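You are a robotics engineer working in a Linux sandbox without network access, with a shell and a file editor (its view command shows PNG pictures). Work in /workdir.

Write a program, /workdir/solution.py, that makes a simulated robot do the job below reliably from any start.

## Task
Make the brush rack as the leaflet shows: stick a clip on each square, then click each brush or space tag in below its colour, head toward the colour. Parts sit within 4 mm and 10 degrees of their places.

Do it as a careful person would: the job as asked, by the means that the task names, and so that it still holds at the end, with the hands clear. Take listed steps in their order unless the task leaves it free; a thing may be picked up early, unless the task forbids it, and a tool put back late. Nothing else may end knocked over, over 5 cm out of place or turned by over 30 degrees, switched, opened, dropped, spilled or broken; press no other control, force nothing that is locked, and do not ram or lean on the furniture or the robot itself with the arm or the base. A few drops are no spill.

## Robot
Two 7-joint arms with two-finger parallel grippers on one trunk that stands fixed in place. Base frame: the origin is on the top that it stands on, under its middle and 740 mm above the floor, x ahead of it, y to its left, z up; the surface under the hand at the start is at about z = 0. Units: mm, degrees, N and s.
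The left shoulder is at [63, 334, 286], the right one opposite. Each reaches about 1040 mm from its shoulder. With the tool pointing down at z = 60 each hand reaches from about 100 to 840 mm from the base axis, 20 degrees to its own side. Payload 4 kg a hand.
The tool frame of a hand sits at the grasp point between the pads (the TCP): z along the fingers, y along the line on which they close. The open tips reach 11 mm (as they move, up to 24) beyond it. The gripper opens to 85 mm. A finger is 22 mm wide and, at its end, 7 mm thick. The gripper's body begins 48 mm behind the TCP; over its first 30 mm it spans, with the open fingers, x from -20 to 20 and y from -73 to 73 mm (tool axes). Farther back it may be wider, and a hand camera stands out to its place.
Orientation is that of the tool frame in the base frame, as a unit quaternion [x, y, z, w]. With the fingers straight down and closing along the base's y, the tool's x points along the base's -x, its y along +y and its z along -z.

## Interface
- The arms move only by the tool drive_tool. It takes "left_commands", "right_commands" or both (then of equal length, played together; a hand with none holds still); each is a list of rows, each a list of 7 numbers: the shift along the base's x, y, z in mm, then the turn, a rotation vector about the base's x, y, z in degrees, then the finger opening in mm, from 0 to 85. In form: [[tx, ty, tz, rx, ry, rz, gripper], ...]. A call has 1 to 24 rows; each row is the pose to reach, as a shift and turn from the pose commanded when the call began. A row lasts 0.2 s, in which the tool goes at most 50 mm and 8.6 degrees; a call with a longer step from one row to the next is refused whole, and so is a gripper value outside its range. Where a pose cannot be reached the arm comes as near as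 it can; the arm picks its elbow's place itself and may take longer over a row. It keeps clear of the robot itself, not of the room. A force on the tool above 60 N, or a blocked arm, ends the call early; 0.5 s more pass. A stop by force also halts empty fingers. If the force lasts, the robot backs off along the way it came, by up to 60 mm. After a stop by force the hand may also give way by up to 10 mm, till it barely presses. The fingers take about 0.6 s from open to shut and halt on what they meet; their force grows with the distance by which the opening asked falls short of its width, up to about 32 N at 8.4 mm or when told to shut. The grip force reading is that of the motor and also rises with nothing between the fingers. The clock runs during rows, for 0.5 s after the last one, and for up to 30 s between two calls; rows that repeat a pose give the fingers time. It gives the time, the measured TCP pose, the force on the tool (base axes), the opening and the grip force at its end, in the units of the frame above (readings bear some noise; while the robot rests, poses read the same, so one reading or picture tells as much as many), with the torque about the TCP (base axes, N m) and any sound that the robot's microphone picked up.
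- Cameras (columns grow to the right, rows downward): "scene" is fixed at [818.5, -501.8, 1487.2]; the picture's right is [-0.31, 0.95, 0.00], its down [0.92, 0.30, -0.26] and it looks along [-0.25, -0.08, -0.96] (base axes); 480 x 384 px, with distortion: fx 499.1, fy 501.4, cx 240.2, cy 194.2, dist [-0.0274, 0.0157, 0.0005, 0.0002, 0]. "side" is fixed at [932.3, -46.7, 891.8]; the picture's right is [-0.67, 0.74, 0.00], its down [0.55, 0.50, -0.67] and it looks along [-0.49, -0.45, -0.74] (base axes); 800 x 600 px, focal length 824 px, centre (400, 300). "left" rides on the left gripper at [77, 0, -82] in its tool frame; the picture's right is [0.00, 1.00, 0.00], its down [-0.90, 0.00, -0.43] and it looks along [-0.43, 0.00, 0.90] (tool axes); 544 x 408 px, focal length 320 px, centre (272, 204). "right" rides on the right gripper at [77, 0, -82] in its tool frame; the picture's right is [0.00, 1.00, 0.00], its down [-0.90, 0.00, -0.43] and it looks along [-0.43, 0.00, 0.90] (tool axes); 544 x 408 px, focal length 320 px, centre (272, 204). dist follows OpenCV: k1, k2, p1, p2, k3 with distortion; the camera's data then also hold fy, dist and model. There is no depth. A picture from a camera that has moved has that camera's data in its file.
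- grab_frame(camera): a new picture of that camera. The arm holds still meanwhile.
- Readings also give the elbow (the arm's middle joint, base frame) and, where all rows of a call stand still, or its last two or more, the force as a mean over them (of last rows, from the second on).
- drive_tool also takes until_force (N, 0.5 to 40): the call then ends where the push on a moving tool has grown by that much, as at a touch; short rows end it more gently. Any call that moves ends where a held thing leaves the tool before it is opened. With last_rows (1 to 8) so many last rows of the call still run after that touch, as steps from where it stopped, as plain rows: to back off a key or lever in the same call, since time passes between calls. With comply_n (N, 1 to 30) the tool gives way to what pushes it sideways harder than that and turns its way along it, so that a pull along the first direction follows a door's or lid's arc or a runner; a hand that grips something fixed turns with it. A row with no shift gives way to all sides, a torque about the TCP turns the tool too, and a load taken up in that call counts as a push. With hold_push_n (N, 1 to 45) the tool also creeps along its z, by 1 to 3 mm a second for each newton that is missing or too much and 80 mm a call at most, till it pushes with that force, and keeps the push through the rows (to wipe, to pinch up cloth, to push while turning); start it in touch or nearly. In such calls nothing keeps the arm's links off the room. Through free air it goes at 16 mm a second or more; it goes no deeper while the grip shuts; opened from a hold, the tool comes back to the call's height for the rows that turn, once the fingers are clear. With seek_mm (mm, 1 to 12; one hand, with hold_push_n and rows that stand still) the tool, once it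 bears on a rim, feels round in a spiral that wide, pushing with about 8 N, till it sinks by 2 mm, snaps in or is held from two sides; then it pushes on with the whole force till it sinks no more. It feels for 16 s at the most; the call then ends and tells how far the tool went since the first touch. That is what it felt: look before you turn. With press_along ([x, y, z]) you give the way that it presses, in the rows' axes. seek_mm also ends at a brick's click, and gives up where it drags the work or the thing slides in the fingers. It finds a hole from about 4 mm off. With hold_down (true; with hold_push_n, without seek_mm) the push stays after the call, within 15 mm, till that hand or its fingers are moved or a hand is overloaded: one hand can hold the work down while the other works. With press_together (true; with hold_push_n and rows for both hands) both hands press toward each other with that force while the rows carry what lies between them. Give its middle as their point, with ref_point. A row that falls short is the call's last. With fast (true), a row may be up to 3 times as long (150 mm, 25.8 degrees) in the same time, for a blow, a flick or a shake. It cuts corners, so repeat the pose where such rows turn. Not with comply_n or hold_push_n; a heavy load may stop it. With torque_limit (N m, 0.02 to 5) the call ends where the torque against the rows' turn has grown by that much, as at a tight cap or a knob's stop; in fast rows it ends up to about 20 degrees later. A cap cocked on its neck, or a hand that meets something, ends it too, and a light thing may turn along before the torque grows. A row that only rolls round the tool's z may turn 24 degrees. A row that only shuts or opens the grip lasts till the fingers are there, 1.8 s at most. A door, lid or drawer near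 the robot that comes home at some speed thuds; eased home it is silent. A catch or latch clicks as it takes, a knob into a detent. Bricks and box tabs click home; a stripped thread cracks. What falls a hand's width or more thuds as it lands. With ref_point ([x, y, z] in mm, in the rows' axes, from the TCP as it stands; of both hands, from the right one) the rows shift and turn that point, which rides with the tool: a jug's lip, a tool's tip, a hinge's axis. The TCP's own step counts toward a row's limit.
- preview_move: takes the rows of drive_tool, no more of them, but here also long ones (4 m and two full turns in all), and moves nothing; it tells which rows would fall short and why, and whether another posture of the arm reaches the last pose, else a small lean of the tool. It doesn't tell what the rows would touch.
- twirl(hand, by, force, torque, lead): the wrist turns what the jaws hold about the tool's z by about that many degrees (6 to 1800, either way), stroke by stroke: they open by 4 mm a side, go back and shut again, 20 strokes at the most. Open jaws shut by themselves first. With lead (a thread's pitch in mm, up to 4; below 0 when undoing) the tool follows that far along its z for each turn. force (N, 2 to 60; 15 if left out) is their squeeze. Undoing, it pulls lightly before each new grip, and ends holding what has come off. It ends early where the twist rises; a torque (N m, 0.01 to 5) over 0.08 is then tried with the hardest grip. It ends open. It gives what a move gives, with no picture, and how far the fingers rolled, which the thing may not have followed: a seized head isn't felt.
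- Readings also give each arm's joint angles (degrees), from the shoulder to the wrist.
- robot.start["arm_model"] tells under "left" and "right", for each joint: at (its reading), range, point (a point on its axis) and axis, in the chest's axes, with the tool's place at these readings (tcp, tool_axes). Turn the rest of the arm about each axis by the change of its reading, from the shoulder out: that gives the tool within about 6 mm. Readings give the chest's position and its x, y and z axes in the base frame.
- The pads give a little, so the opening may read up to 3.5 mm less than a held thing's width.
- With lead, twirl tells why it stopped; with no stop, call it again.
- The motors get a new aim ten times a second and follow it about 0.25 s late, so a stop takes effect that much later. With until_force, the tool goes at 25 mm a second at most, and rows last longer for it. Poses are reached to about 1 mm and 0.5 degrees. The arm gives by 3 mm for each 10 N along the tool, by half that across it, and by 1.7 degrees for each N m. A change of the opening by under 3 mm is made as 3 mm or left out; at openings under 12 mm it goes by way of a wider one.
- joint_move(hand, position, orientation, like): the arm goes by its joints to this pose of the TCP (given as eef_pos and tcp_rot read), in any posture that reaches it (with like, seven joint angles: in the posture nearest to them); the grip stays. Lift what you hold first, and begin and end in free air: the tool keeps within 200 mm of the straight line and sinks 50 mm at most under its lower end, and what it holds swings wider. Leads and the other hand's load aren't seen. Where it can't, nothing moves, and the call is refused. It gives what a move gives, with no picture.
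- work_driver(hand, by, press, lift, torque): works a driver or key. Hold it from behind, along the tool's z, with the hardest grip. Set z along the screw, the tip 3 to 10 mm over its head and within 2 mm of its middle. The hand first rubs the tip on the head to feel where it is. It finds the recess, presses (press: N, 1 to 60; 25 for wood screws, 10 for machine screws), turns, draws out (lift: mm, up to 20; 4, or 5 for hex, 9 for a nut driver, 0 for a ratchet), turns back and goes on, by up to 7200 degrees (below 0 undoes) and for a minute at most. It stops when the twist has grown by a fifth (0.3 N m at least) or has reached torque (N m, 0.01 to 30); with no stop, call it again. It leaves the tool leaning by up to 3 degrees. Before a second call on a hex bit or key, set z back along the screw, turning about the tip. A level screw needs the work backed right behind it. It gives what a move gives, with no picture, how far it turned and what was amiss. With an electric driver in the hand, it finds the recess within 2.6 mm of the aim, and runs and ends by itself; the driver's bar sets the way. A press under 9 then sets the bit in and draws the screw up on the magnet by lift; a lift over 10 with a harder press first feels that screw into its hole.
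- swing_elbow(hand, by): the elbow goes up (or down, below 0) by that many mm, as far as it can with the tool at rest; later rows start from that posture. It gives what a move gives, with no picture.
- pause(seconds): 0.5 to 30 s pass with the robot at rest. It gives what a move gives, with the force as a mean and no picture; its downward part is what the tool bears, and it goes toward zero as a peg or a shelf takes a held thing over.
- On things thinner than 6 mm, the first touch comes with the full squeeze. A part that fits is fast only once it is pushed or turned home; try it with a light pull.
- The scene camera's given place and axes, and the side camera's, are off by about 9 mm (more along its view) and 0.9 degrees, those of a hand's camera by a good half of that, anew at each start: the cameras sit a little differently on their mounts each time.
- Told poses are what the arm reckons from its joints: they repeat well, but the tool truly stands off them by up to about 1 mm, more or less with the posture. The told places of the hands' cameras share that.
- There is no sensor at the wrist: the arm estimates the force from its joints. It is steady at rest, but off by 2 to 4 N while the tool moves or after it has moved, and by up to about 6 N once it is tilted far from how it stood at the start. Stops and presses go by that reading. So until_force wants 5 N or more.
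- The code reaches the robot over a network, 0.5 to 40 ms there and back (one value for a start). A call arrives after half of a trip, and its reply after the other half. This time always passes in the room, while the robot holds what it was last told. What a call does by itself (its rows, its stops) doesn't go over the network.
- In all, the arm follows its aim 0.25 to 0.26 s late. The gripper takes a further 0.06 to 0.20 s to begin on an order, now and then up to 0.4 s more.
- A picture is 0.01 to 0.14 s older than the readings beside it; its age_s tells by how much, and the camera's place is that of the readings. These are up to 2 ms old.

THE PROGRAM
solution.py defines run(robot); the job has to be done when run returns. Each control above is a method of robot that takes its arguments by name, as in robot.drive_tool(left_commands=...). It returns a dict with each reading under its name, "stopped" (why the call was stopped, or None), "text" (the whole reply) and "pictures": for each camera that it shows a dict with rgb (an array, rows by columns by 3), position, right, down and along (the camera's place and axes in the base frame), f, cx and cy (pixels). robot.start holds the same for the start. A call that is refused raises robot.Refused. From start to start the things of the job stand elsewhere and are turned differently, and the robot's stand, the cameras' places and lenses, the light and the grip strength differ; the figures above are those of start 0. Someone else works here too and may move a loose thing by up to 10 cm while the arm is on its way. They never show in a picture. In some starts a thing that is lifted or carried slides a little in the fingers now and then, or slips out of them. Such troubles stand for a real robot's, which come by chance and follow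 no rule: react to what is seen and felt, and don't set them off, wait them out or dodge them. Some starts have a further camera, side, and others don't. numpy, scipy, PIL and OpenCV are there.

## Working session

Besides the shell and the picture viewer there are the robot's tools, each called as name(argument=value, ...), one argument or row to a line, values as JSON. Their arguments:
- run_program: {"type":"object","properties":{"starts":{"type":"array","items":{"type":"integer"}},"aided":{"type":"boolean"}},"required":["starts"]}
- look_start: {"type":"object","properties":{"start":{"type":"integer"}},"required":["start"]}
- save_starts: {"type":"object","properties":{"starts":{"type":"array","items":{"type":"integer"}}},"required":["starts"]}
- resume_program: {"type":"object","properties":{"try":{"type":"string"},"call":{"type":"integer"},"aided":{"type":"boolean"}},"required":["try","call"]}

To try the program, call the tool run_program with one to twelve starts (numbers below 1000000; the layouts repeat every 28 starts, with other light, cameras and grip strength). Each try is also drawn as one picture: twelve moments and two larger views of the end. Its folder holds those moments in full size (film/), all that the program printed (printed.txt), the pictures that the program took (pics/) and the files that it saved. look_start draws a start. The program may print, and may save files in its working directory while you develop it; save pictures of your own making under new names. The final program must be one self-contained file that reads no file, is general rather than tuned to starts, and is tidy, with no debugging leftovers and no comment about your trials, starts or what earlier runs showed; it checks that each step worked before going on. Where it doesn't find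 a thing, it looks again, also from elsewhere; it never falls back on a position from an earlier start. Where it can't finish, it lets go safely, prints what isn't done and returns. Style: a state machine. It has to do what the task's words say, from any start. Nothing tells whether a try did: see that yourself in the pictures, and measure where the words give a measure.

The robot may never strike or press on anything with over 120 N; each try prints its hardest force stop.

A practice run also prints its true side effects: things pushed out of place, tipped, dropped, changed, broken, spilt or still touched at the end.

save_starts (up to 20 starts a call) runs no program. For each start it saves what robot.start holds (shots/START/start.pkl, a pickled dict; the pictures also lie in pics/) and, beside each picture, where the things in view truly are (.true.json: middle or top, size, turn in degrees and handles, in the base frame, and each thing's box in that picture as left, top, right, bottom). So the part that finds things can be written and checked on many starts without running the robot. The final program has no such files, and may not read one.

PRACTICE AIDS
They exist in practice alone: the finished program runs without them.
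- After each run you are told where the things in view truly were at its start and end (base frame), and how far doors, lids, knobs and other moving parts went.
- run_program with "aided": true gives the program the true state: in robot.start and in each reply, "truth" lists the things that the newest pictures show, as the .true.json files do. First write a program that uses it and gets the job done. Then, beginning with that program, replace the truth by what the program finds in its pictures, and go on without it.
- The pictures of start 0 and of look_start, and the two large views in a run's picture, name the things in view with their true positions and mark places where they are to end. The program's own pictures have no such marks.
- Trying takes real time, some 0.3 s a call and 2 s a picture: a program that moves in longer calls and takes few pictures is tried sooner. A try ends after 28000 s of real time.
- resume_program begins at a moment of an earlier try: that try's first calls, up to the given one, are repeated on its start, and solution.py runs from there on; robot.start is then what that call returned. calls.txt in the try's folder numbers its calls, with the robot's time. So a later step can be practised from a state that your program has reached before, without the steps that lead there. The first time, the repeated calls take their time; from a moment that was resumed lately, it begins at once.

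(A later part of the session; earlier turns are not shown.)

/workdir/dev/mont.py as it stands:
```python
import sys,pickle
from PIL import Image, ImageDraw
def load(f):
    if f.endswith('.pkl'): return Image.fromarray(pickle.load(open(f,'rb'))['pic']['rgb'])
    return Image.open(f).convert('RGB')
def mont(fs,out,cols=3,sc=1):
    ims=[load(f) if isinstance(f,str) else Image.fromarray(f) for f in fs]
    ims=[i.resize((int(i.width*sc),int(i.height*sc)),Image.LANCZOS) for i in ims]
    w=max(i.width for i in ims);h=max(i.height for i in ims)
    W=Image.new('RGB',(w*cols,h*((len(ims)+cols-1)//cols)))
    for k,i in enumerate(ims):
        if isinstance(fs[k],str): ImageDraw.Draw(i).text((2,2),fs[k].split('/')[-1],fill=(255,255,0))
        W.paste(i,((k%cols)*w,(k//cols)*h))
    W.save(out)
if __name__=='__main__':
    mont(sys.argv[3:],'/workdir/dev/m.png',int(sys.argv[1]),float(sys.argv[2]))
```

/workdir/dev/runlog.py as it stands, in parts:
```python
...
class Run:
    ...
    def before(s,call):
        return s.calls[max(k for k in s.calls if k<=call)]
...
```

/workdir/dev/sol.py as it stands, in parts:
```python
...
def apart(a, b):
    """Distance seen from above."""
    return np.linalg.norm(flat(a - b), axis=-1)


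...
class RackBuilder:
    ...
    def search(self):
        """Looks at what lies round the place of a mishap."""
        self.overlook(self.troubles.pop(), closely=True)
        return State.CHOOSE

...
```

```bash
cd /workdir; grep -A12 "^#991 " runs/040_start12/printed.txt | cut -c1-200; grep -A3 "FASTEN (1, None)" runs/040_start12/printed.txt | cut -c1-150; grep -A9 REVIEW runs/040_start12/printed.txt | cut -c1-150; grep -h BEFORE runs/03[67]_*/printed.txt runs/040_*/printed.txt | python -c "
import sys,numpy as np
rows=[r for l in sys.stdin for r in eval(l[7:],{'np':np})]
for n,x in (('clip',-22),('brush',-4.3),('tag',-9)):
    a=np.array([(r[2]-x,r[3],(r[5]+90)%180-90) for r in rows if r[0]==n and abs(r[2]-x)<10]); print(n,len(a),a.mean(0).round(2),a.std(0).round(2),np.sort(np.hypot(a[:,0],a[:,1]))[-6:].round(1),np.sort(abs(a[:,2]))[-6:])
"
```

```text
#991 t1889 PLACE (1, 1)
#998 t1902 FASTEN (1, 1)
     #1001 verify [-0.4  1.8  0. ] head -1.6 tilt 0.0 s 0.94
     #1019 ['heard: snap'] F [0.8, 0.4, -0.7] w 0.0 [325.5, -765.2, 85.0]
     #1034 verify [ 1.9 -0.5  0. ] head 0.6 tilt 0.0 s 0.93
#1034 t1938 INSPECT (4, 4)
     lead space tag at [  344.4 -1027.3] head -161 tilt 0 z 8.0 s 1.03 -> space tag at [  345.6 -1027.5] head -163 tilt 9 z 8.3 s 0.94 | true tag [346.0, -1028.0, 14.0] yaw -72.0 tilt 0
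#1039 t1946 GRASP (4, 4)
     hold 3 rough [-69.  61.   0.  60.   2.  39.  -5.] room 21 lean 20 askew [-0.1  0.4] w 43.2 pred [  345.5 -1027.3    67.5] 9 | true tag [345.0, -1027.0, 67.0] yaw -72.0 tilt 0
#1045 t1960 SET_ASIDE (4, 4)
#1049 t1969 INSPECT (4, 4)
     lead space tag at [ 331.  -920.3] head -165 tilt 4 z 8.7 s 1.00 -> space tag at [ 330.8 -920.3] head -165 tilt 0 z 8.0 s 0.93 | true tag [331.0, -920.0, 14.0] yaw -75.0 tilt 0
#1054 t1976 GRASP (4, 4)
#114 t217 FASTEN (1, None)
     #117 verify [-0.1 -1.1  0. ] head -0.1 tilt 0.0 s 0.47
     #131 verify [-0.1 -1.9  0. ] head -0.1 tilt 0.0 s 0.45
#131 t232 INSPECT (2, None)
#1092 t2037 REVIEW (4, 4)
     #1094 verify [-0.5 -0.1  0. ] head -0.1 tilt 0.0 s 0.92
     #1096 verify [ 2.  -0.4  0. ] head 0.6 tilt 0.0 s 0.93
     #1098 verify [-0.  -0.3  0. ] head -0.1 tilt 0.0 s 0.92
     #1100 verify [ 0.2 -0.   0. ] head -0.2 tilt 0.0 s 0.90
     #1102 verify [-0.4 -0.7  0. ] head 0.0 tilt 0.0 s 0.83
     #1104 verify [-0.5  0.3  0. ] head -0.5 tilt 0.0 s 0.90
     #1106 verify [0.  0.4 0. ] head -1.1 tilt 0.0 s 0.93
     #1108 verify [-0.  -0.6  0. ] head 0.2 tilt 0.0 s 0.91
#1108 t2047 FINISH (4, 4)
clip 192 [-0.02 -0.1   0.01] [0.66 0.79 0.41] [2.1 2.3 2.7 2.7 3.  3. ] [1. 1. 1. 1. 1. 1.]
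brush 120 [-0.07 -0.06 -0.03] [0.65 0.77 0.81] [1.8 1.8 1.9 2.5 2.6 2.8] [1. 2. 3. 3. 3. 4.]
tag 47 [ 0.28 -0.09  0.34] [0.78 0.77 0.83] [1.8 1.8 1.8 2.  2.4 3. ] [1. 1. 2. 2. 2. 2.]
```

```bash
cd /workdir/dev; cat > t29.py <<'E'
from runlog import *
R=Run(40,12)
for a,b in ((118,129),(1002,1032)):
    p0=R.calls[a+1][1]
    for k in range(a+1,b):
        if k in R.calls: c=R.calls[k]; print(k,(c[1]-p0).round(1),(np.array(c[3])-p0).round(1),c[4],[t['centre'] for t in c[8] if apart(np.array(t['centre']),p0)<20])
E
python t29.py
```

```text
119 [0. 0. 0.] [-0.2  0.2  0.1] [0.4, -0.4, 2.4] [[310.0, -764.0, 24.0]]
120 [ 0.  0. -2.] [ 0.   0.2 -2.2] [1.0, -0.5, 3.0] [[310.0, -764.0, 24.0]]
121 [ 0.  0. -4.] [-0.3  0.1 -3.1] [0.7, 1.0, 5.5] [[310.0, -764.0, 24.0]]
122 [ 0.  0. -6.] [-0.3  0.1 -3.2] [0.4, 1.5, 8.6] [[310.0, -764.0, 24.0]]
123 [ 0.  0. -8.] [-0.3 -0.  -3.2] [-0.4, 2.7, 12.3] [[310.0, -764.0, 24.0]]
124 [  0.   0. -10.] [-0.2 -0.  -3.2] [-1.0, 3.9, 16.2] [[310.0, -764.0, 24.0]]
125 [  0.   0. -12.] [-0.2 -0.  -3.3] [-1.7, 4.9, 19.7] [[310.0, -764.0, 24.0]]
126 [  0.   0. -14.] [-0.2 -0.  -3.3] [-2.4, 6.1, 23.5] [[310.0, -764.0, 24.0]]
127 [  0.   0. -16.] [-0.2 -0.  -3.4] [-3.0, 7.2, 27.2] [[310.0, -764.0, 24.0]]
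128 [  0.   0. -18.] [-0.2 -0.1 -3.4] [-3.5, 7.9, 30.4] [[310.0, -764.0, 24.0]]
1003 [0. 0. 0.] [-0.1  0.2 -0.2] [0.5, -0.9, 0.6] [[312.0, -763.0, 24.0], [323.0, -763.0, 25.0]]
1004 [ 0.  0. -2.] [-0.  -0.  -0.7] [-0.4, -0.3, 2.5] [[312.0, -763.0, 24.0], [323.0, -763.0, 25.0]]
1005 [ 0.  0. -4.] [ 0.1 -0.1 -0.8] [-1.0, 0.8, 5.4] [[312.0, -763.0, 24.0], [323.0, -763.0, 25.0]]
1006 [ 0.  0. -6.] [ 0.1 -0.1 -0.9] [-1.8, 1.9, 9.2] [[312.0, -763.0, 24.0], [323.0, -763.0, 25.0]]
1007 [ 0.  0. -8.] [ 0.1 -0.2 -1. ] [-2.5, 3.0, 12.8] [[312.0, -763.0, 24.0], [323.0, -763.0, 25.0]]
1008 [  0.   0. -10.] [ 0.1 -0.2 -1. ] [-3.2, 4.0, 16.5] [[312.0, -763.0, 24.0], [323.0, -763.0, 25.0]]
1009 [  0.   0. -12.] [ 0.1 -0.3 -1.1] [-3.9, 5.2, 20.1] [[312.0, -763.0, 24.0], [323.0, -763.0, 25.0]]
1010 [  0.   0. -14.] [ 0.2 -0.3 -1.1] [-4.3, 4.8, 23.1] [[312.0, -764.0, 24.0], [323.0, -763.0, 25.0]]
1011 [  0.   0. -16.] [ 0.2 -0.4 -1.2] [-5.3, 7.3, 27.2] [[312.0, -764.0, 24.0], [323.0, -763.0, 25.0]]
1012 [  0.   0. -18.] [ 0.2 -0.4 -1.3] [-5.7, 7.0, 30.5] [[312.0, -764.0, 24.0], [323.0, -763.0, 25.0]]
1013 [  0.   0. -20.] [ 0.3 -0.5 -1.3] [-6.4, 8.1, 34.0] [[312.0, -764.0, 24.0], [323.0, -763.0, 25.0]]
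1014 [  0.   0. -22.] [ 0.4 -0.6 -1.4] [-7.1, 9.2, 37.7] [[313.0, -764.0, 24.0], [323.0, -763.0, 25.0]]
1015 [  0.   0. -24.] [ 0.5 -0.7 -1.4] [-7.8, 10.2, 41.1] [[313.0, -764.0, 24.0], [323.0, -763.0, 25.0]]
1016 [  0.   0. -26.] [ 0.7 -0.9 -1.5] [-8.0, 10.7, 42.9] [[313.0, -764.0, 24.0], [324.0, -763.0, 25.0]]
1017 [  0.   0. -28.] [ 0.7 -1.  -1.5] [-7.6, 12.0, 46.4] [[313.0, -764.0, 24.0], [324.0, -764.0, 24.0]]
1018 [  0.   0. -30.] [ 0.7 -1.5 -1.6] [-8.1, 12.9, 49.8] [[313.0, -764.0, 24.0], [324.0, -764.0, 24.0]]
1019 [ 0.   0.  29.5] [ 0.6 -0.3 30.1] [0.8, 0.4, -0.7] [[312.0, -764.0, 24.0], [326.0, -764.0, 23.0]]
1020 [-15.    0.   29.5] [-15.1  -0.2  29.7] [1.5, 0.5, 0.3] [[312.0, -764.0, 24.0], [326.0, -764.0, 23.0]]
1021 [-15.    0.    2.7] [-15.2   0.3   2.6] [1.2, 0.0, 1.0] [[312.0, -764.0, 24.0], [326.0, -764.0, 23.0]]
1022 [-15.    0.    0.7] [-14.9   0.1   0. ] [1.4, -1.7, 1.4] [[312.0, -764.0, 24.0], [326.0, -764.0, 23.0]]
1023 [-15.    0.   -1.3] [-14.8  -0.2  -0.4] [0.8, 0.1, 3.6] [[312.0, -764.0, 24.0], [326.0, -764.0, 23.0]]
1024 [-15.    0.   -3.3] [-14.8  -0.2  -0.4] [0.3, 1.0, 7.4] [[312.0, -764.0, 24.0], [326.0, -764.0, 23.0]]
1025 [-15.    0.   -5.3] [-14.7  -0.2  -0.5] [-0.3, 2.2, 11.0] [[312.0, -764.0, 24.0], [326.0, -764.0, 23.0]]
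1026 [-15.    0.   -7.3] [-14.6  -0.2  -0.5] [-1.0, 3.2, 14.8] [[312.0, -764.0, 24.0], [326.0, -764.0, 23.0]]
1027 [-15.    0.   -9.3] [-14.5  -0.3  -0.5] [-1.3, 3.7, 16.6] [[312.0, -764.0, 24.0], [326.0, -764.0, 23.0]]
1028 [-15.    0.  -11.3] [-14.5  -0.3  -0.6] [-0.6, 3.2, 19.5] [[312.0, -764.0, 24.0], [326.0, -764.0, 23.0]]
1029 [-15.    0.  -13.3] [-14.5  -0.4  -0.6] [-1.2, 4.3, 23.2] [[312.0, -764.0, 24.0], [326.0, -764.0, 23.0]]
1030 [-15.    0.  -15.3] [-14.4  -0.4  -0.6] [-1.9, 5.4, 26.9] [[312.0, -764.0, 24.0], [326.0, -764.0, 23.0]]
1031 [-15.    0.  -17.3] [-14.4  -0.4  -0.7] [-2.5, 6.5, 30.7] [[312.0, -764.0, 24.0], [326.0, -764.0, 23.0]]
```

```bash
cd /workdir/dev; cat > t30.py <<'E'
from runlog import *
import sys
R=Run(40,12); p0=R.calls[995][1]
for k in range(992,1000):
    if k in R.calls: c=R.calls[k]; print(k,(c[1]-p0).round(1),(np.array(c[3])-p0).round(1),c[4],c[5],[t['centre'] for t in c[8] if apart(np.array(t['centre']),p0)<40])
for d in sorted(sum((glob.glob('/workdir/runs/%s_*'%a) for a in sys.argv[1:]),[])):
    n,st=int(d.split('/')[-1][:3]),int(d.split('start')[-1]); R=Run(n,st); txt=open(d+'/printed.txt').read(); clips={}; out=[]
    for m in re.finditer(r'FASTEN \((\d), None\)\n.*\n +#\d+ verify \[(.*?)\]',txt): clips[m[1]]=np.array(m[2].split(),float)
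    for m in re.finditer(r'PLACE \(\d, (\d)\)\n((?: .*\n)*)#\d+ t\d+ FASTEN.*\n((?: .*\n)*)',txt):
        v=re.findall(r'verify \[(.*?)\]',m[3]); s=re.search(r"#(\d+) .*snap",m[2]+m[3])
        if not v or m[1] not in clips: continue
        rel=np.array(v[0].split(),float)-clips[m[1]]
        f='P' if 'snap' in m[2] else '%.0f'%max(R.before(int(s[1]))[4][2],R.before(int(s[1])-1)[4][2]) if s else 'none'
        out.append('%s:%s'%(m[1],f)+('(%.1f,%.1f)'%tuple(rel[:2]) if apart(rel,0*rel)>1.8 else ''))
    print(n,st,*out)
E
python t30.py 036 037 040
```

```text
992 [ 44.7 238.9  31.2] [ 44.3 239.1  31.4] [1.5, 0.7, -0.9] 21.9 [[310.0, -764.0, 24.0]]
993 [-26.3   0.2  24.5] [-26.3   0.1  24.4] [1.6, 3.0, 0.4] 21.9 [[310.0, -764.0, 24.0]]
995 [0. 0. 0.] [ 0.7  0.2 -0.7] [-0.6, 0.6, 0.2] 21.9 [[310.0, -764.0, 24.0], [323.0, -763.0, 65.0]]
996 [  0.   0. -41.] [ -0.3   0.4 -40.4] [1.4, 0.8, 1.8] 21.9 [[312.0, -763.0, 24.0], [323.0, -763.0, 25.0]]
997 [  0.   0. -41.] [ -0.4   0.4 -41.3] [1.4, 0.4, 0.4] 32.0 [[312.0, -763.0, 24.0], [323.0, -763.0, 25.0]]
998 [ 0.   0.  -1.3] [-0.3  0.5 -1.4] [1.0, 0.0, -2.7] 32.0 [[312.0, -763.0, 24.0], [323.0, -763.0, 25.0]]
999 [ 0.   0.  -1.3] [-0.3  0.5 -1.4] [1.0, 0.0, -2.6] 0.0 [[312.0, -763.0, 24.0], [323.0, -763.0, 25.0]]
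36 14 0:14 2:15 3:20 5:16 6:13 7:5 1:16 4:9
36 19 0:24 2:15 3:22 5:20 6:26 7:22 1:17 4:12
36 22 0:9 2:10 3:11 5:11 6:12 7:16 1:12 4:16
36 23 0:21 2:11(-1.7,1.1) 3:17 5:18 6:12 7:9 1:10 4:13
36 24 0:12 2:11 3:15 5:8 6:8 7:18 1:17 4:20
36 4 0:19 2:19 3:12 5:11 6:6 7:12 1:17 4:20
36 5 0:10 2:11 3:12 5:17 6:8 7:10(-1.8,2.1) 1:14 4:13
36 8 0:11 2:12 3:19 5:12 6:17 7:18 1:16 4:20
37 0 0:16 2:10(-0.8,2.1) 3:12 5:12 6:13 7:20 1:9 4:21
37 1 0:12 2:21 3:9 5:14 6:21 7:13 1:7
37 2 0:14 2:20 3:11 5:13 6:14 7:15 1:17 4:21
37 21 0:10 2:9(-1.2,2.2) 3:12 5:8 6:13 7:19(-0.4,2.0) 1:23 4:19
37 3 0:7 2:9 3:18 5:6 6:8 7:16 1:13 4:23
37 6 0:12 2:7 3:14 5:12 6:11 7:11 1:15 4:11
37 7 0:20 2:19(-1.0,2.3) 3:8(0.2,2.5) 5:14 6:19 7:15 1:16 4:23
37 9 0:13 2:13 3:13 5:13 6:15 7:17 1:22 4:16
40 10 0:20 2:17 3:18 5:13 6:18 7:19 1:14 4:16
40 11 0:18 2:14 3:10 5:14 6:9 7:9 1:14 4:15
40 12 0:17 2:18 3:18 5:9 6:15 7:10 1:50(-0.3,3.7) 4:21
40 13 0:17 2:19 3:21 5:10(-1.4,1.7) 6:17 7:19 1:17 4:16
40 15 0:13 2:8 3:10 5:12 6:16 7:12 1:14 4:12
40 16 0:20 3:17 5:20 6:19 7:11 1:12 2:22 4:21
40 17 0:12 2:20 3:8 5:13 6:20 7:19 1:19 4:10(0.6,1.7)
40 18 0:11 3:6 5:19 6:18 7:16 1:22 2:18 4:12
```

```bash
cd /workdir && wc -l src/*.py && cat dev/build.sh && cat src/a_geometry.py src/b_vision.py
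```

```text
   86 src/a_geometry.py
  341 src/b_vision.py
  331 src/c_parts.py
  204 src/d_arm.py
  137 src/e_bench.py
  165 src/f_plan.py
  377 src/g_job.py
 1641 total
cd /workdir; cat src/[a-z]_*.py > dev/sol.py
if [ "$1" = final ]; then cp dev/sol.py solution.py; else cat dev/sol.py dev/wrap.py $1 > solution.py; fi
"""Builds the brush rack: a clip on every square, then every brush and tag clicked in below its colour."""
from dataclasses import dataclass, field, replace
from enum import Enum, auto
from functools import cached_property, partial
from itertools import product

import cv2
import numpy as np
from scipy import ndimage
from scipy.spatial import cKDTree
from scipy.spatial.transform import Rotation

# ---------------------------------------------------------------- geometry (mm, degrees)

X, Y, Z = np.eye(3)


def turn(vector):
    """Rotation matrix of a rotation vector in degrees."""
    return cv2.Rodrigues(np.radians(np.asarray(vector, float)))[0]


def turn_vector(matrix):
    return Rotation.from_matrix(matrix).as_rotvec(degrees=True)


def unit(v):
    return v / np.maximum(np.linalg.norm(v, axis=-1, keepdims=True), 1e-9)


def angle(a, b):
    return np.degrees(np.arccos(np.clip(unit(a) @ unit(b), -1, 1)))


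def swing(a, b):
    """Rotation vector of the least turn that takes direction a to direction b."""
    return unit(np.cross(a, b)) * angle(a, b)


def heading(v):
    return np.degrees(np.arctan2(v[1], v[0]))


def flat(v):
    return v * [1, 1, 0]


def apart(a, b):
    """Distance seen from above."""
    return np.linalg.norm(flat(a - b), axis=-1)


@dataclass
class Pose:
    R: np.ndarray
    p: np.ndarray

    def __call__(self, points):
        return np.asarray(points, float) @ self.R.T + self.p

    def __matmul__(self, other):
        return Pose(self.R @ other.R, self(other.p))

    def inverse(self):
        return Pose(self.R.T, -self.p @ self.R)

    def moved(self, shift, rotation=(0, 0, 0)):
        """Shifted, and turned about its own origin, along the outer axes."""
        return Pose(turn(rotation) @ self.R, self.p + shift)

    def near(self, other, shift, degrees):
        turned = np.degrees(np.arccos(np.clip((np.sum(self.R * other.R) - 1) / 2, -1, 1)))
        return np.linalg.norm(self.p - other.p) <= shift and turned <= degrees

    @property
    def tilt(self):
        return angle(self.R @ Z, Z)


def level_pose(position, yaw=0.0):
    return Pose(turn(Z * yaw), np.array(position, float))


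def box(xs, ys, zs):
    return np.array(list(product(xs, ys, zs)), float)


# ---------------------------------------------------------------- pictures

# The hand camera in the tool frame as told; its axes are the picture's right, down and along.
CAMERA = Pose(np.array([Y, unit(np.array([-0.903, 0, -0.43])), unit(np.array([-0.43, 0, 0.903]))]).T,
              np.array([77.0, 0.0, -81.6]))


def tip_depth(opening):
    """How far the fingertips reach beyond the TCP."""
    return np.interp(opening, [10, 22, 40, 60, 85], [24.4, 24.2, 22.6, 19.0, 11.0])


def finger_hulls(opening):
    """Convex pieces, in the tool frame, that cover the fingers and their links."""
    half, tip = opening / 2, tip_depth(opening)
    pad = np.vstack([box((-11, 11), (half, half + 7), (tip,)), box((-11, 11), (half, half + 13), (tip - 6, tip - 40))])
    link = np.vstack([box((-14, 14), (half, half + 24), (tip - 38, tip - 50)), box((-20, 20), (4, 62), (-75,))])
    return [hull * [1, side, 1] for hull in (pad, link) for side in (-1, 1)]


def fill(mask, pixels, value=1):
    hull = cv2.convexHull(np.round(np.clip(pixels, -4000, 4000) * 8).astype(np.int32))
    cv2.fillConvexPoly(mask, hull, value, shift=3)


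def sample(image, pixels):
    pixels = np.asarray(pixels, np.float32)
    grid = pixels.reshape(-1, pixels.shape[-2], 2)
    values = cv2.remap(image, grid, None, cv2.INTER_LINEAR, borderMode=cv2.BORDER_REPLICATE)
    return values.reshape(pixels.shape[:-1] + image.shape[2:])


class Optics:
    """What is learnt about the hand camera in this run: its true seat and its colour cast."""

    def __init__(self):
        self.seat = level_pose([0, 0, 0])
        self.white = np.ones(3, np.float32)


class View:
    """One picture of the hand camera."""

    def __init__(self, picture, optics, opening):
        self.picture, self.optics, self.opening = picture, optics, opening
        axes = np.array([picture["right"], picture["down"], picture["along"]], float).T
        self.told = Pose(Rotation.from_matrix(axes).as_matrix(), np.array(picture["position"], float))
        self.tool = self.told @ CAMERA.inverse()
        self.f = picture["f"]
        self.middle = np.array([picture["cx"], picture["cy"]]) - 0.5
        self.shape = picture["rgb"].shape[:2]
        self.tints = {}

    @property
    def camera(self):
        return self.told @ self.optics.seat

    def project(self, points, seat=None):
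        local = (self.told @ (seat or self.optics.seat)).inverse()(points)
        return self.middle + self.f * local[..., :2] / np.maximum(local[..., 2:], 1.0)

    def ground(self, pixels, z):
        """Where the rays through these pixels meet the level z."""
        camera, slope = self.camera, (np.asarray(pixels, float) - self.middle) / self.f
        rays = np.concatenate([slope, np.ones_like(slope[..., :1])], -1) @ camera.R.T
        return camera.p + rays * (z - camera.p[2]) / np.minimum(rays[..., 2:], -1e-3)

    def scale(self, point):
        """Pixels for each mm at this point."""
        return self.f / max(self.camera.inverse()(point)[2], 20.0)

    def shows(self, points):
        return sample(self.clear, self.project(np.atleast_2d(points))) > 0.99

    @cached_property
    def clear(self):
        """1 where the fingers hide nothing."""
        hidden = np.zeros(self.shape, np.uint8)
        for hull in finger_hulls(self.opening):
            fill(hidden, self.project(self.tool(hull)))
        hidden[[0, -1]] = hidden[:, [0, -1]] = 1
        return 1 - cv2.dilate(hidden, np.ones((5, 5), np.uint8)).astype(np.float32)

    @cached_property
    def rgb(self):
        return cv2.GaussianBlur(self.picture["rgb"].astype(np.float32), (0, 0), 0.7) / self.optics.white

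    @cached_property
    def light(self):
        return np.log(self.rgb.mean(-1) + 12)

    @cached_property
    def chroma(self):
        """Colour without brightness: its direction is the hue, its length the saturation."""
        opponents = np.array([[1, 0], [-0.5, 0.866], [-0.5, -0.866]], np.float32)
        return self.rgb @ opponents / (self.rgb.max(-1, keepdims=True) + 12)

    @cached_property
    def saturation(self):
        return np.linalg.norm(self.chroma, axis=-1)

    @cached_property
    def structure(self):
        """Products (xx, xy, yy) of the gradients of brightness and colour."""
        channels = np.dstack([self.light, 2.5 * cv2.GaussianBlur(self.chroma, (0, 0), 0.6)])
        dy, dx = np.gradient(channels, axis=(0, 1))
        return np.dstack([(dx * dx).sum(-1), (dx * dy).sum(-1), (dy * dy).sum(-1)])

    def tint(self, colour):
        """About 1 where the picture has this colour, 0 where it is grey or of another hue."""
        key = tuple(colour)
        if key not in self.tints:
            u, v = colour / (colour @ colour)
            across = np.maximum(abs(self.chroma @ np.float32([-v, u])) - 0.1, 0)
            self.tints[key] = np.clip(self.chroma @ np.float32([u, v]) - 2 * across, 0, 1.1)
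        return self.tints[key]


# ---------------------------------------------------------------- fitting models to edges

@dataclass
class Matches:
    """Model points, each with the line in the picture on which it was seen."""
    view: View
    points: np.ndarray
    pixels: np.ndarray
    normals: np.ndarray
    weights: np.ndarray

    def misses(self, pose, seat=None):
        return np.sum((self.view.project(pose(self.points), seat) - self.pixels) * self.normals, -1)


def seek(view, pose, points, normals, response, reach):
    """Looks along each normal for the peak of response(pixels, normals), which runs from 0 to 1."""
    steps = np.arange(-np.ceil(reach) - 0.5, np.ceil(reach) + 1, 0.5)
    pixels = view.project(pose(points))
    strength = response(pixels[:, None] + normals[:, None] * steps[:, None], normals)
    rows = np.arange(len(points))
    best = 1 + np.argmax((strength * np.exp(-0.3 * (steps / reach) ** 2))[:, 1:-1], 1)
    before, peak, after = (strength[rows, best + i] for i in (-1, 0, 1))
    finer = np.clip(0.5 * (after - before) / np.maximum(2 * peak - before - after, 1e-6), -1, 1)
    return Matches(view, points, pixels + normals * (steps[best] + finer / 2)[:, None], normals, np.maximum(peak, 0))


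def soften(strength, half):
    strength = np.maximum(strength, 0)
    return strength / (strength + half)


def falling(image, half):
    """Response to a drop of this image along the normal."""
    def response(pixels, normals):
        return soften(sample(image, pixels - normals[:, None]) - sample(image, pixels + normals[:, None]), half)
    return response


def dark_line(image):
    def response(pixels, normals):
        sides = np.minimum(*(sample(image, pixels + side * normals[:, None]) for side in (-2.5, 2.5)))
        return soften(sides - sample(image, pixels), 0.08)
    return response


def least_change(misses, weights, spread, slack):
    """The change, about as large as spread, that best cancels misses(change); misses over slack count less."""
    spread = np.asarray(spread, float)
    start = misses(np.zeros(len(spread)))
    slopes = np.array([(misses(step * 0.02) - start) / 0.02 for step in np.eye(len(spread))]).T * spread
    change = np.zeros(len(spread))
    for widen in (8, 4, 2, 1, 1):
        trust = weights / (1 + ((start + slopes @ change) / (slack * widen)) ** 2)
        change = -np.linalg.solve((slopes.T * trust) @ slopes + np.eye(len(spread)), (slopes.T * trust) @ start)
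    return change * spread


def adjust(pose, matches, spread, slack=0.7):
    """The pose moved onto its matches; spread limits its shifts and turns along the base's axes."""
    if not matches:
        return pose
    change = least_change(lambda d: np.concatenate([m.misses(pose.moved(d[:3], d[3:])) for m in matches]),
                          np.concatenate([m.weights for m in matches]), spread, slack)
    return pose.moved(change[:3], change[3:])


# ---------------------------------------------------------------- the frame

# The frame's origin is the middle of its board; x runs from the colours to the squares, y along their rows.
TABLE_Z, MAT_Z, BOARD_Z, RIM_Z = 0.0, 8.0, 17.0, 22.0
FRAME_HALF, BOARD_HALF = np.array([119.0, 203.0, 0]), np.array([102.1, 186.1, 0])
SLOTS, PITCH = 8, 45.0
SLOT_Y = PITCH * (np.arange(SLOTS) - (SLOTS - 1) / 2)
SWATCHES, SQUARES = box((-89.1,), SLOT_Y, (0,)), box((-22.0,), SLOT_Y, (0,))
SWATCH_HALF, SQUARE_HALF = np.array([7.0, 17.0, 0]), np.array([12.2, 12.2, 0])
RIM = np.vstack([box(*sides, (RIM_Z - BOARD_Z,)) for x, y, _ in (FRAME_HALF - 1, BOARD_HALF + 1)
                 for sides in (((-x, x), np.arange(-y, y, 3)), (np.arange(-x, x, 3), (-y, y)))])
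ON_THE_LEVEL = (20, 20, 0, 0, 0, 10)


def within(frame, points, half):
    """Which of these points lie over the rectangle of this half size round the frame's middle."""
    return np.all(abs(frame.inverse()(points))[..., :2] < half[:2], -1)


def colour_spots(view):
    """Middles and colours of the coloured patches that have the shape of a swatch."""
    count, labels, stats, _ = cv2.connectedComponentsWithStats(
        ((view.saturation > 0.2) & (view.rgb.max(-1) > 60)).astype(np.uint8), connectivity=4)
    spots = []
    for label in range(1, count):
        if not 80 < stats[label, cv2.CC_STAT_AREA] < 8000:
            continue
        inside = labels == label
        pixels = np.argwhere(inside)[:, ::-1]
        (x, y), sides, _ = cv2.minAreaRect(view.ground(pixels, BOARD_Z)[:, :2].astype(np.float32))
        if abs(min(sides) - 14) < 4 and abs(max(sides) - 34) < 4.5:
            spots.append((np.array([x, y, BOARD_Z]), np.median(view.chroma[inside], 0)))
    return spots


def discover_frame(view):
    """The frame's pose and its colours in their order, if the picture shows the whole row of them."""
    spots = colour_spots(view)
    for (first, _), (last, _) in product(spots, repeat=2):
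        if abs(apart(first, last) / (PITCH * (SLOTS - 1)) - 1) > 0.07:
            continue
        row = [min(spots, key=lambda s: apart(s[0], at)) for at in np.linspace(first, last, SLOTS)]
        if apart(np.array([s[0] for s in row]), np.linspace(first, last, SLOTS)).max() > 4:
            continue
        yaw = heading(last - first) - 90
        pose = level_pose((first + last) / 2 - turn(Z * yaw) @ SWATCHES.mean(0), yaw)
        board, rim = (np.median(sample(view.light, view.project(pose(SWATCHES + X * d)))) for d in (21, -21))
        if board > rim + 0.3:
            return pose, np.array([s[1] for s in row])
    return None


def spot_matches(view, colours):
    """The swatches in a picture, told apart by their colours."""
    found = [(np.argmin(np.linalg.norm(colours - colour, axis=1)), at) for at, colour in colour_spots(view)]
    if len(found) < 3:
        return []
    points, pixels = SWATCHES[[i for i, _ in found]], view.project([at for _, at in found])
    return [Matches(view, points, pixels, np.tile(n, (len(found), 1)), np.ones(len(found))) for n in np.eye(2)]


def frame_matches(view, pose, reach, bare=False):
    """The outlines of the swatches and the board, and of the squares too while they are bare."""
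    outlines = [(SWATCHES, SWATCH_HALF, np.linspace(-0.6, 0.6, 5), falling(view.saturation, 0.15)),
                (np.zeros((1, 3)), BOARD_HALF, np.linspace(-0.9, 0.9, 30), falling(view.rgb.mean(-1), 25))]
    if bare:
        outlines.append((SQUARES, SQUARE_HALF, np.linspace(-0.6, 0.6, 5), dark_line(view.light)))
    matches = []
    for middles, half, stations, response in outlines:
        sides = [(n, n + np.cross(Z, n) * t) for n in (X, Y, -X, -Y) for t in stations]
        outward, border = np.array(sides).transpose(1, 0, 2)
        points, normals = (middles[:, None] + border * half).reshape(-1, 3), np.tile(outward, (len(middles), 1))
        seen = view.shows(pose(points - 2 * normals)) & view.shows(pose(points + 2 * normals))
        if seen.any():
            normals = unit(view.project(pose(points + normals)) - view.project(pose(points)))
            matches.append(seek(view, pose, points[seen], normals[seen], response, reach))
    return matches


def track_frame(view, pose):
    """The frame's pose as this picture shows it, or None if that is far from the given one."""
    for reach in (7, 4, 2):
        pose = adjust(pose, frame_matches(view, pose, reach), (1, 1, 0, 0, 0, 0.5))
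    agreed = [np.mean((abs(m.misses(pose)) < 1.5) & (m.weights > 0.35))
              for m in frame_matches(view, pose, 3) if len(m.points) > 10]
    return pose if min(agreed, default=0) > 0.4 else None


def refind_frame(view, pose, colours):
    """The frame's pose after it was pushed away from the given one, or None."""
    steps = np.arange(-150, 151, 3.0)
    shifts, inside = box(steps, steps, (0,)), box((-4,), (-13, 0, 13), (0,))
    outside = np.array([(-4, -21, 0), (-11, 0, 0), (-4, 21, 0)])
    tries = []
    for yaw in range(-45, 46):
        turned = pose.moved(0, Z * yaw)
        scores = sum(sign * sample(view.tint(colour), view.project(turned(swatch + points)[:, None] + shifts)).sum(0)
                     for swatch, colour in zip(SWATCHES, colours) for sign, points in ((1, inside), (-1, outside)))
        tries.append((scores.max(), turned.moved(shifts[scores.argmax()])))
    return track_frame(view, max(tries, key=lambda t: t[0])[1])


def board_white(view, pose):
    board = sample(view.rgb, view.project(pose(box((-60, 10, 30, 50), SLOT_Y, (0,)))))
    return np.median(board / board.mean(1, keepdims=True), 0) * view.optics.white


def calibrate(optics, views, pose, colours):
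    """Finds the camera's seat and the bare frame's pose together; gives the pose, or None if the views disagree."""
    def improve(pose, matches, slack):
        def misses(d):
            return np.concatenate([m.misses(pose.moved(d[:3], d[3:6]), optics.seat.moved(d[6:9], d[9:]))
                                   for m in matches])
        change = least_change(misses, np.concatenate([m.weights for m in matches]),
                              ON_THE_LEVEL + (4, 4, 8, 0.6, 0.6, 0.6), slack)
        optics.seat = optics.seat.moved(change[6:9], change[9:])
        return pose.moved(change[:3], change[3:6])

    spots = [m for view in views for m in spot_matches(view, colours)]
    if len(spots) < 6:
        return None
    for slack in (5, 1.5, 1.5):
        pose = improve(pose, spots, slack)
    for reach in (5, 3, 2):
        pose = improve(pose, [m for view in views for m in frame_matches(view, pose, reach, bare=True)], 0.7)
    tracked = [track_frame(view, pose) for view in views]
    return pose if all(other and other.near(pose, 1.5, 0.7) for other in tracked) else None


# ---------------------------------------------------------------- the leaflet

# It stands behind the frame and leans back. Its origin is the middle of its foot, y runs along that and z up its face.
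LEAFLET_HALF_WIDTH, LEAFLET_HEIGHT, LEAFLET_DEPTH, LEAFLET_LEAN = 210.0, 297.0, 100.0, 25.0


def find_leaflet(views, frame):
    """The pose at which the leaflet's white stands out best against the table."""
    foot = box((0,), np.linspace(-0.95, 0.95, 15) * LEAFLET_HALF_WIDTH, (0,))
    sides = box((0,), (-LEAFLET_HALF_WIDTH, LEAFLET_HALF_WIDTH), np.linspace(10, 130, 6))
    edge, inward = np.vstack([foot, sides]), np.vstack([np.tile(Z, (len(foot), 1)), -unit(sides * Y)])
    places, tries = flat(frame(box(np.arange(-290, -125, 4), np.arange(-200, 201, 5), (0,)))), []
    for yaw in range(-25, 26):
        rotation, scores = frame.R @ turn(Z * yaw) @ turn(-Y * LEAFLET_LEAN), 0
        for view in views:
            inner, outer = (view.project(((edge + step * inward) @ rotation.T)[:, None] + places) for step in (6, -6))
            contrast = np.clip(sample(view.saturation, outer) - 2 * sample(view.saturation, inner), 0, 0.15)
            scores = scores + (contrast * sample(view.clear, inner) * sample(view.clear, outer)).sum(0)
        tries.append((scores.max(), Pose(rotation, places[scores.argmax()])))
    return max(tries, key=lambda t: t[0])[1]


def leaflet_distance(leaflet, points):
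    local = leaflet.inverse()(points)
    inside = np.clip(local, (-LEAFLET_DEPTH, -LEAFLET_HALF_WIDTH, 0), (0, LEAFLET_HALF_WIDTH, LEAFLET_HEIGHT))
    return np.linalg.norm(local - inside, axis=-1)
```

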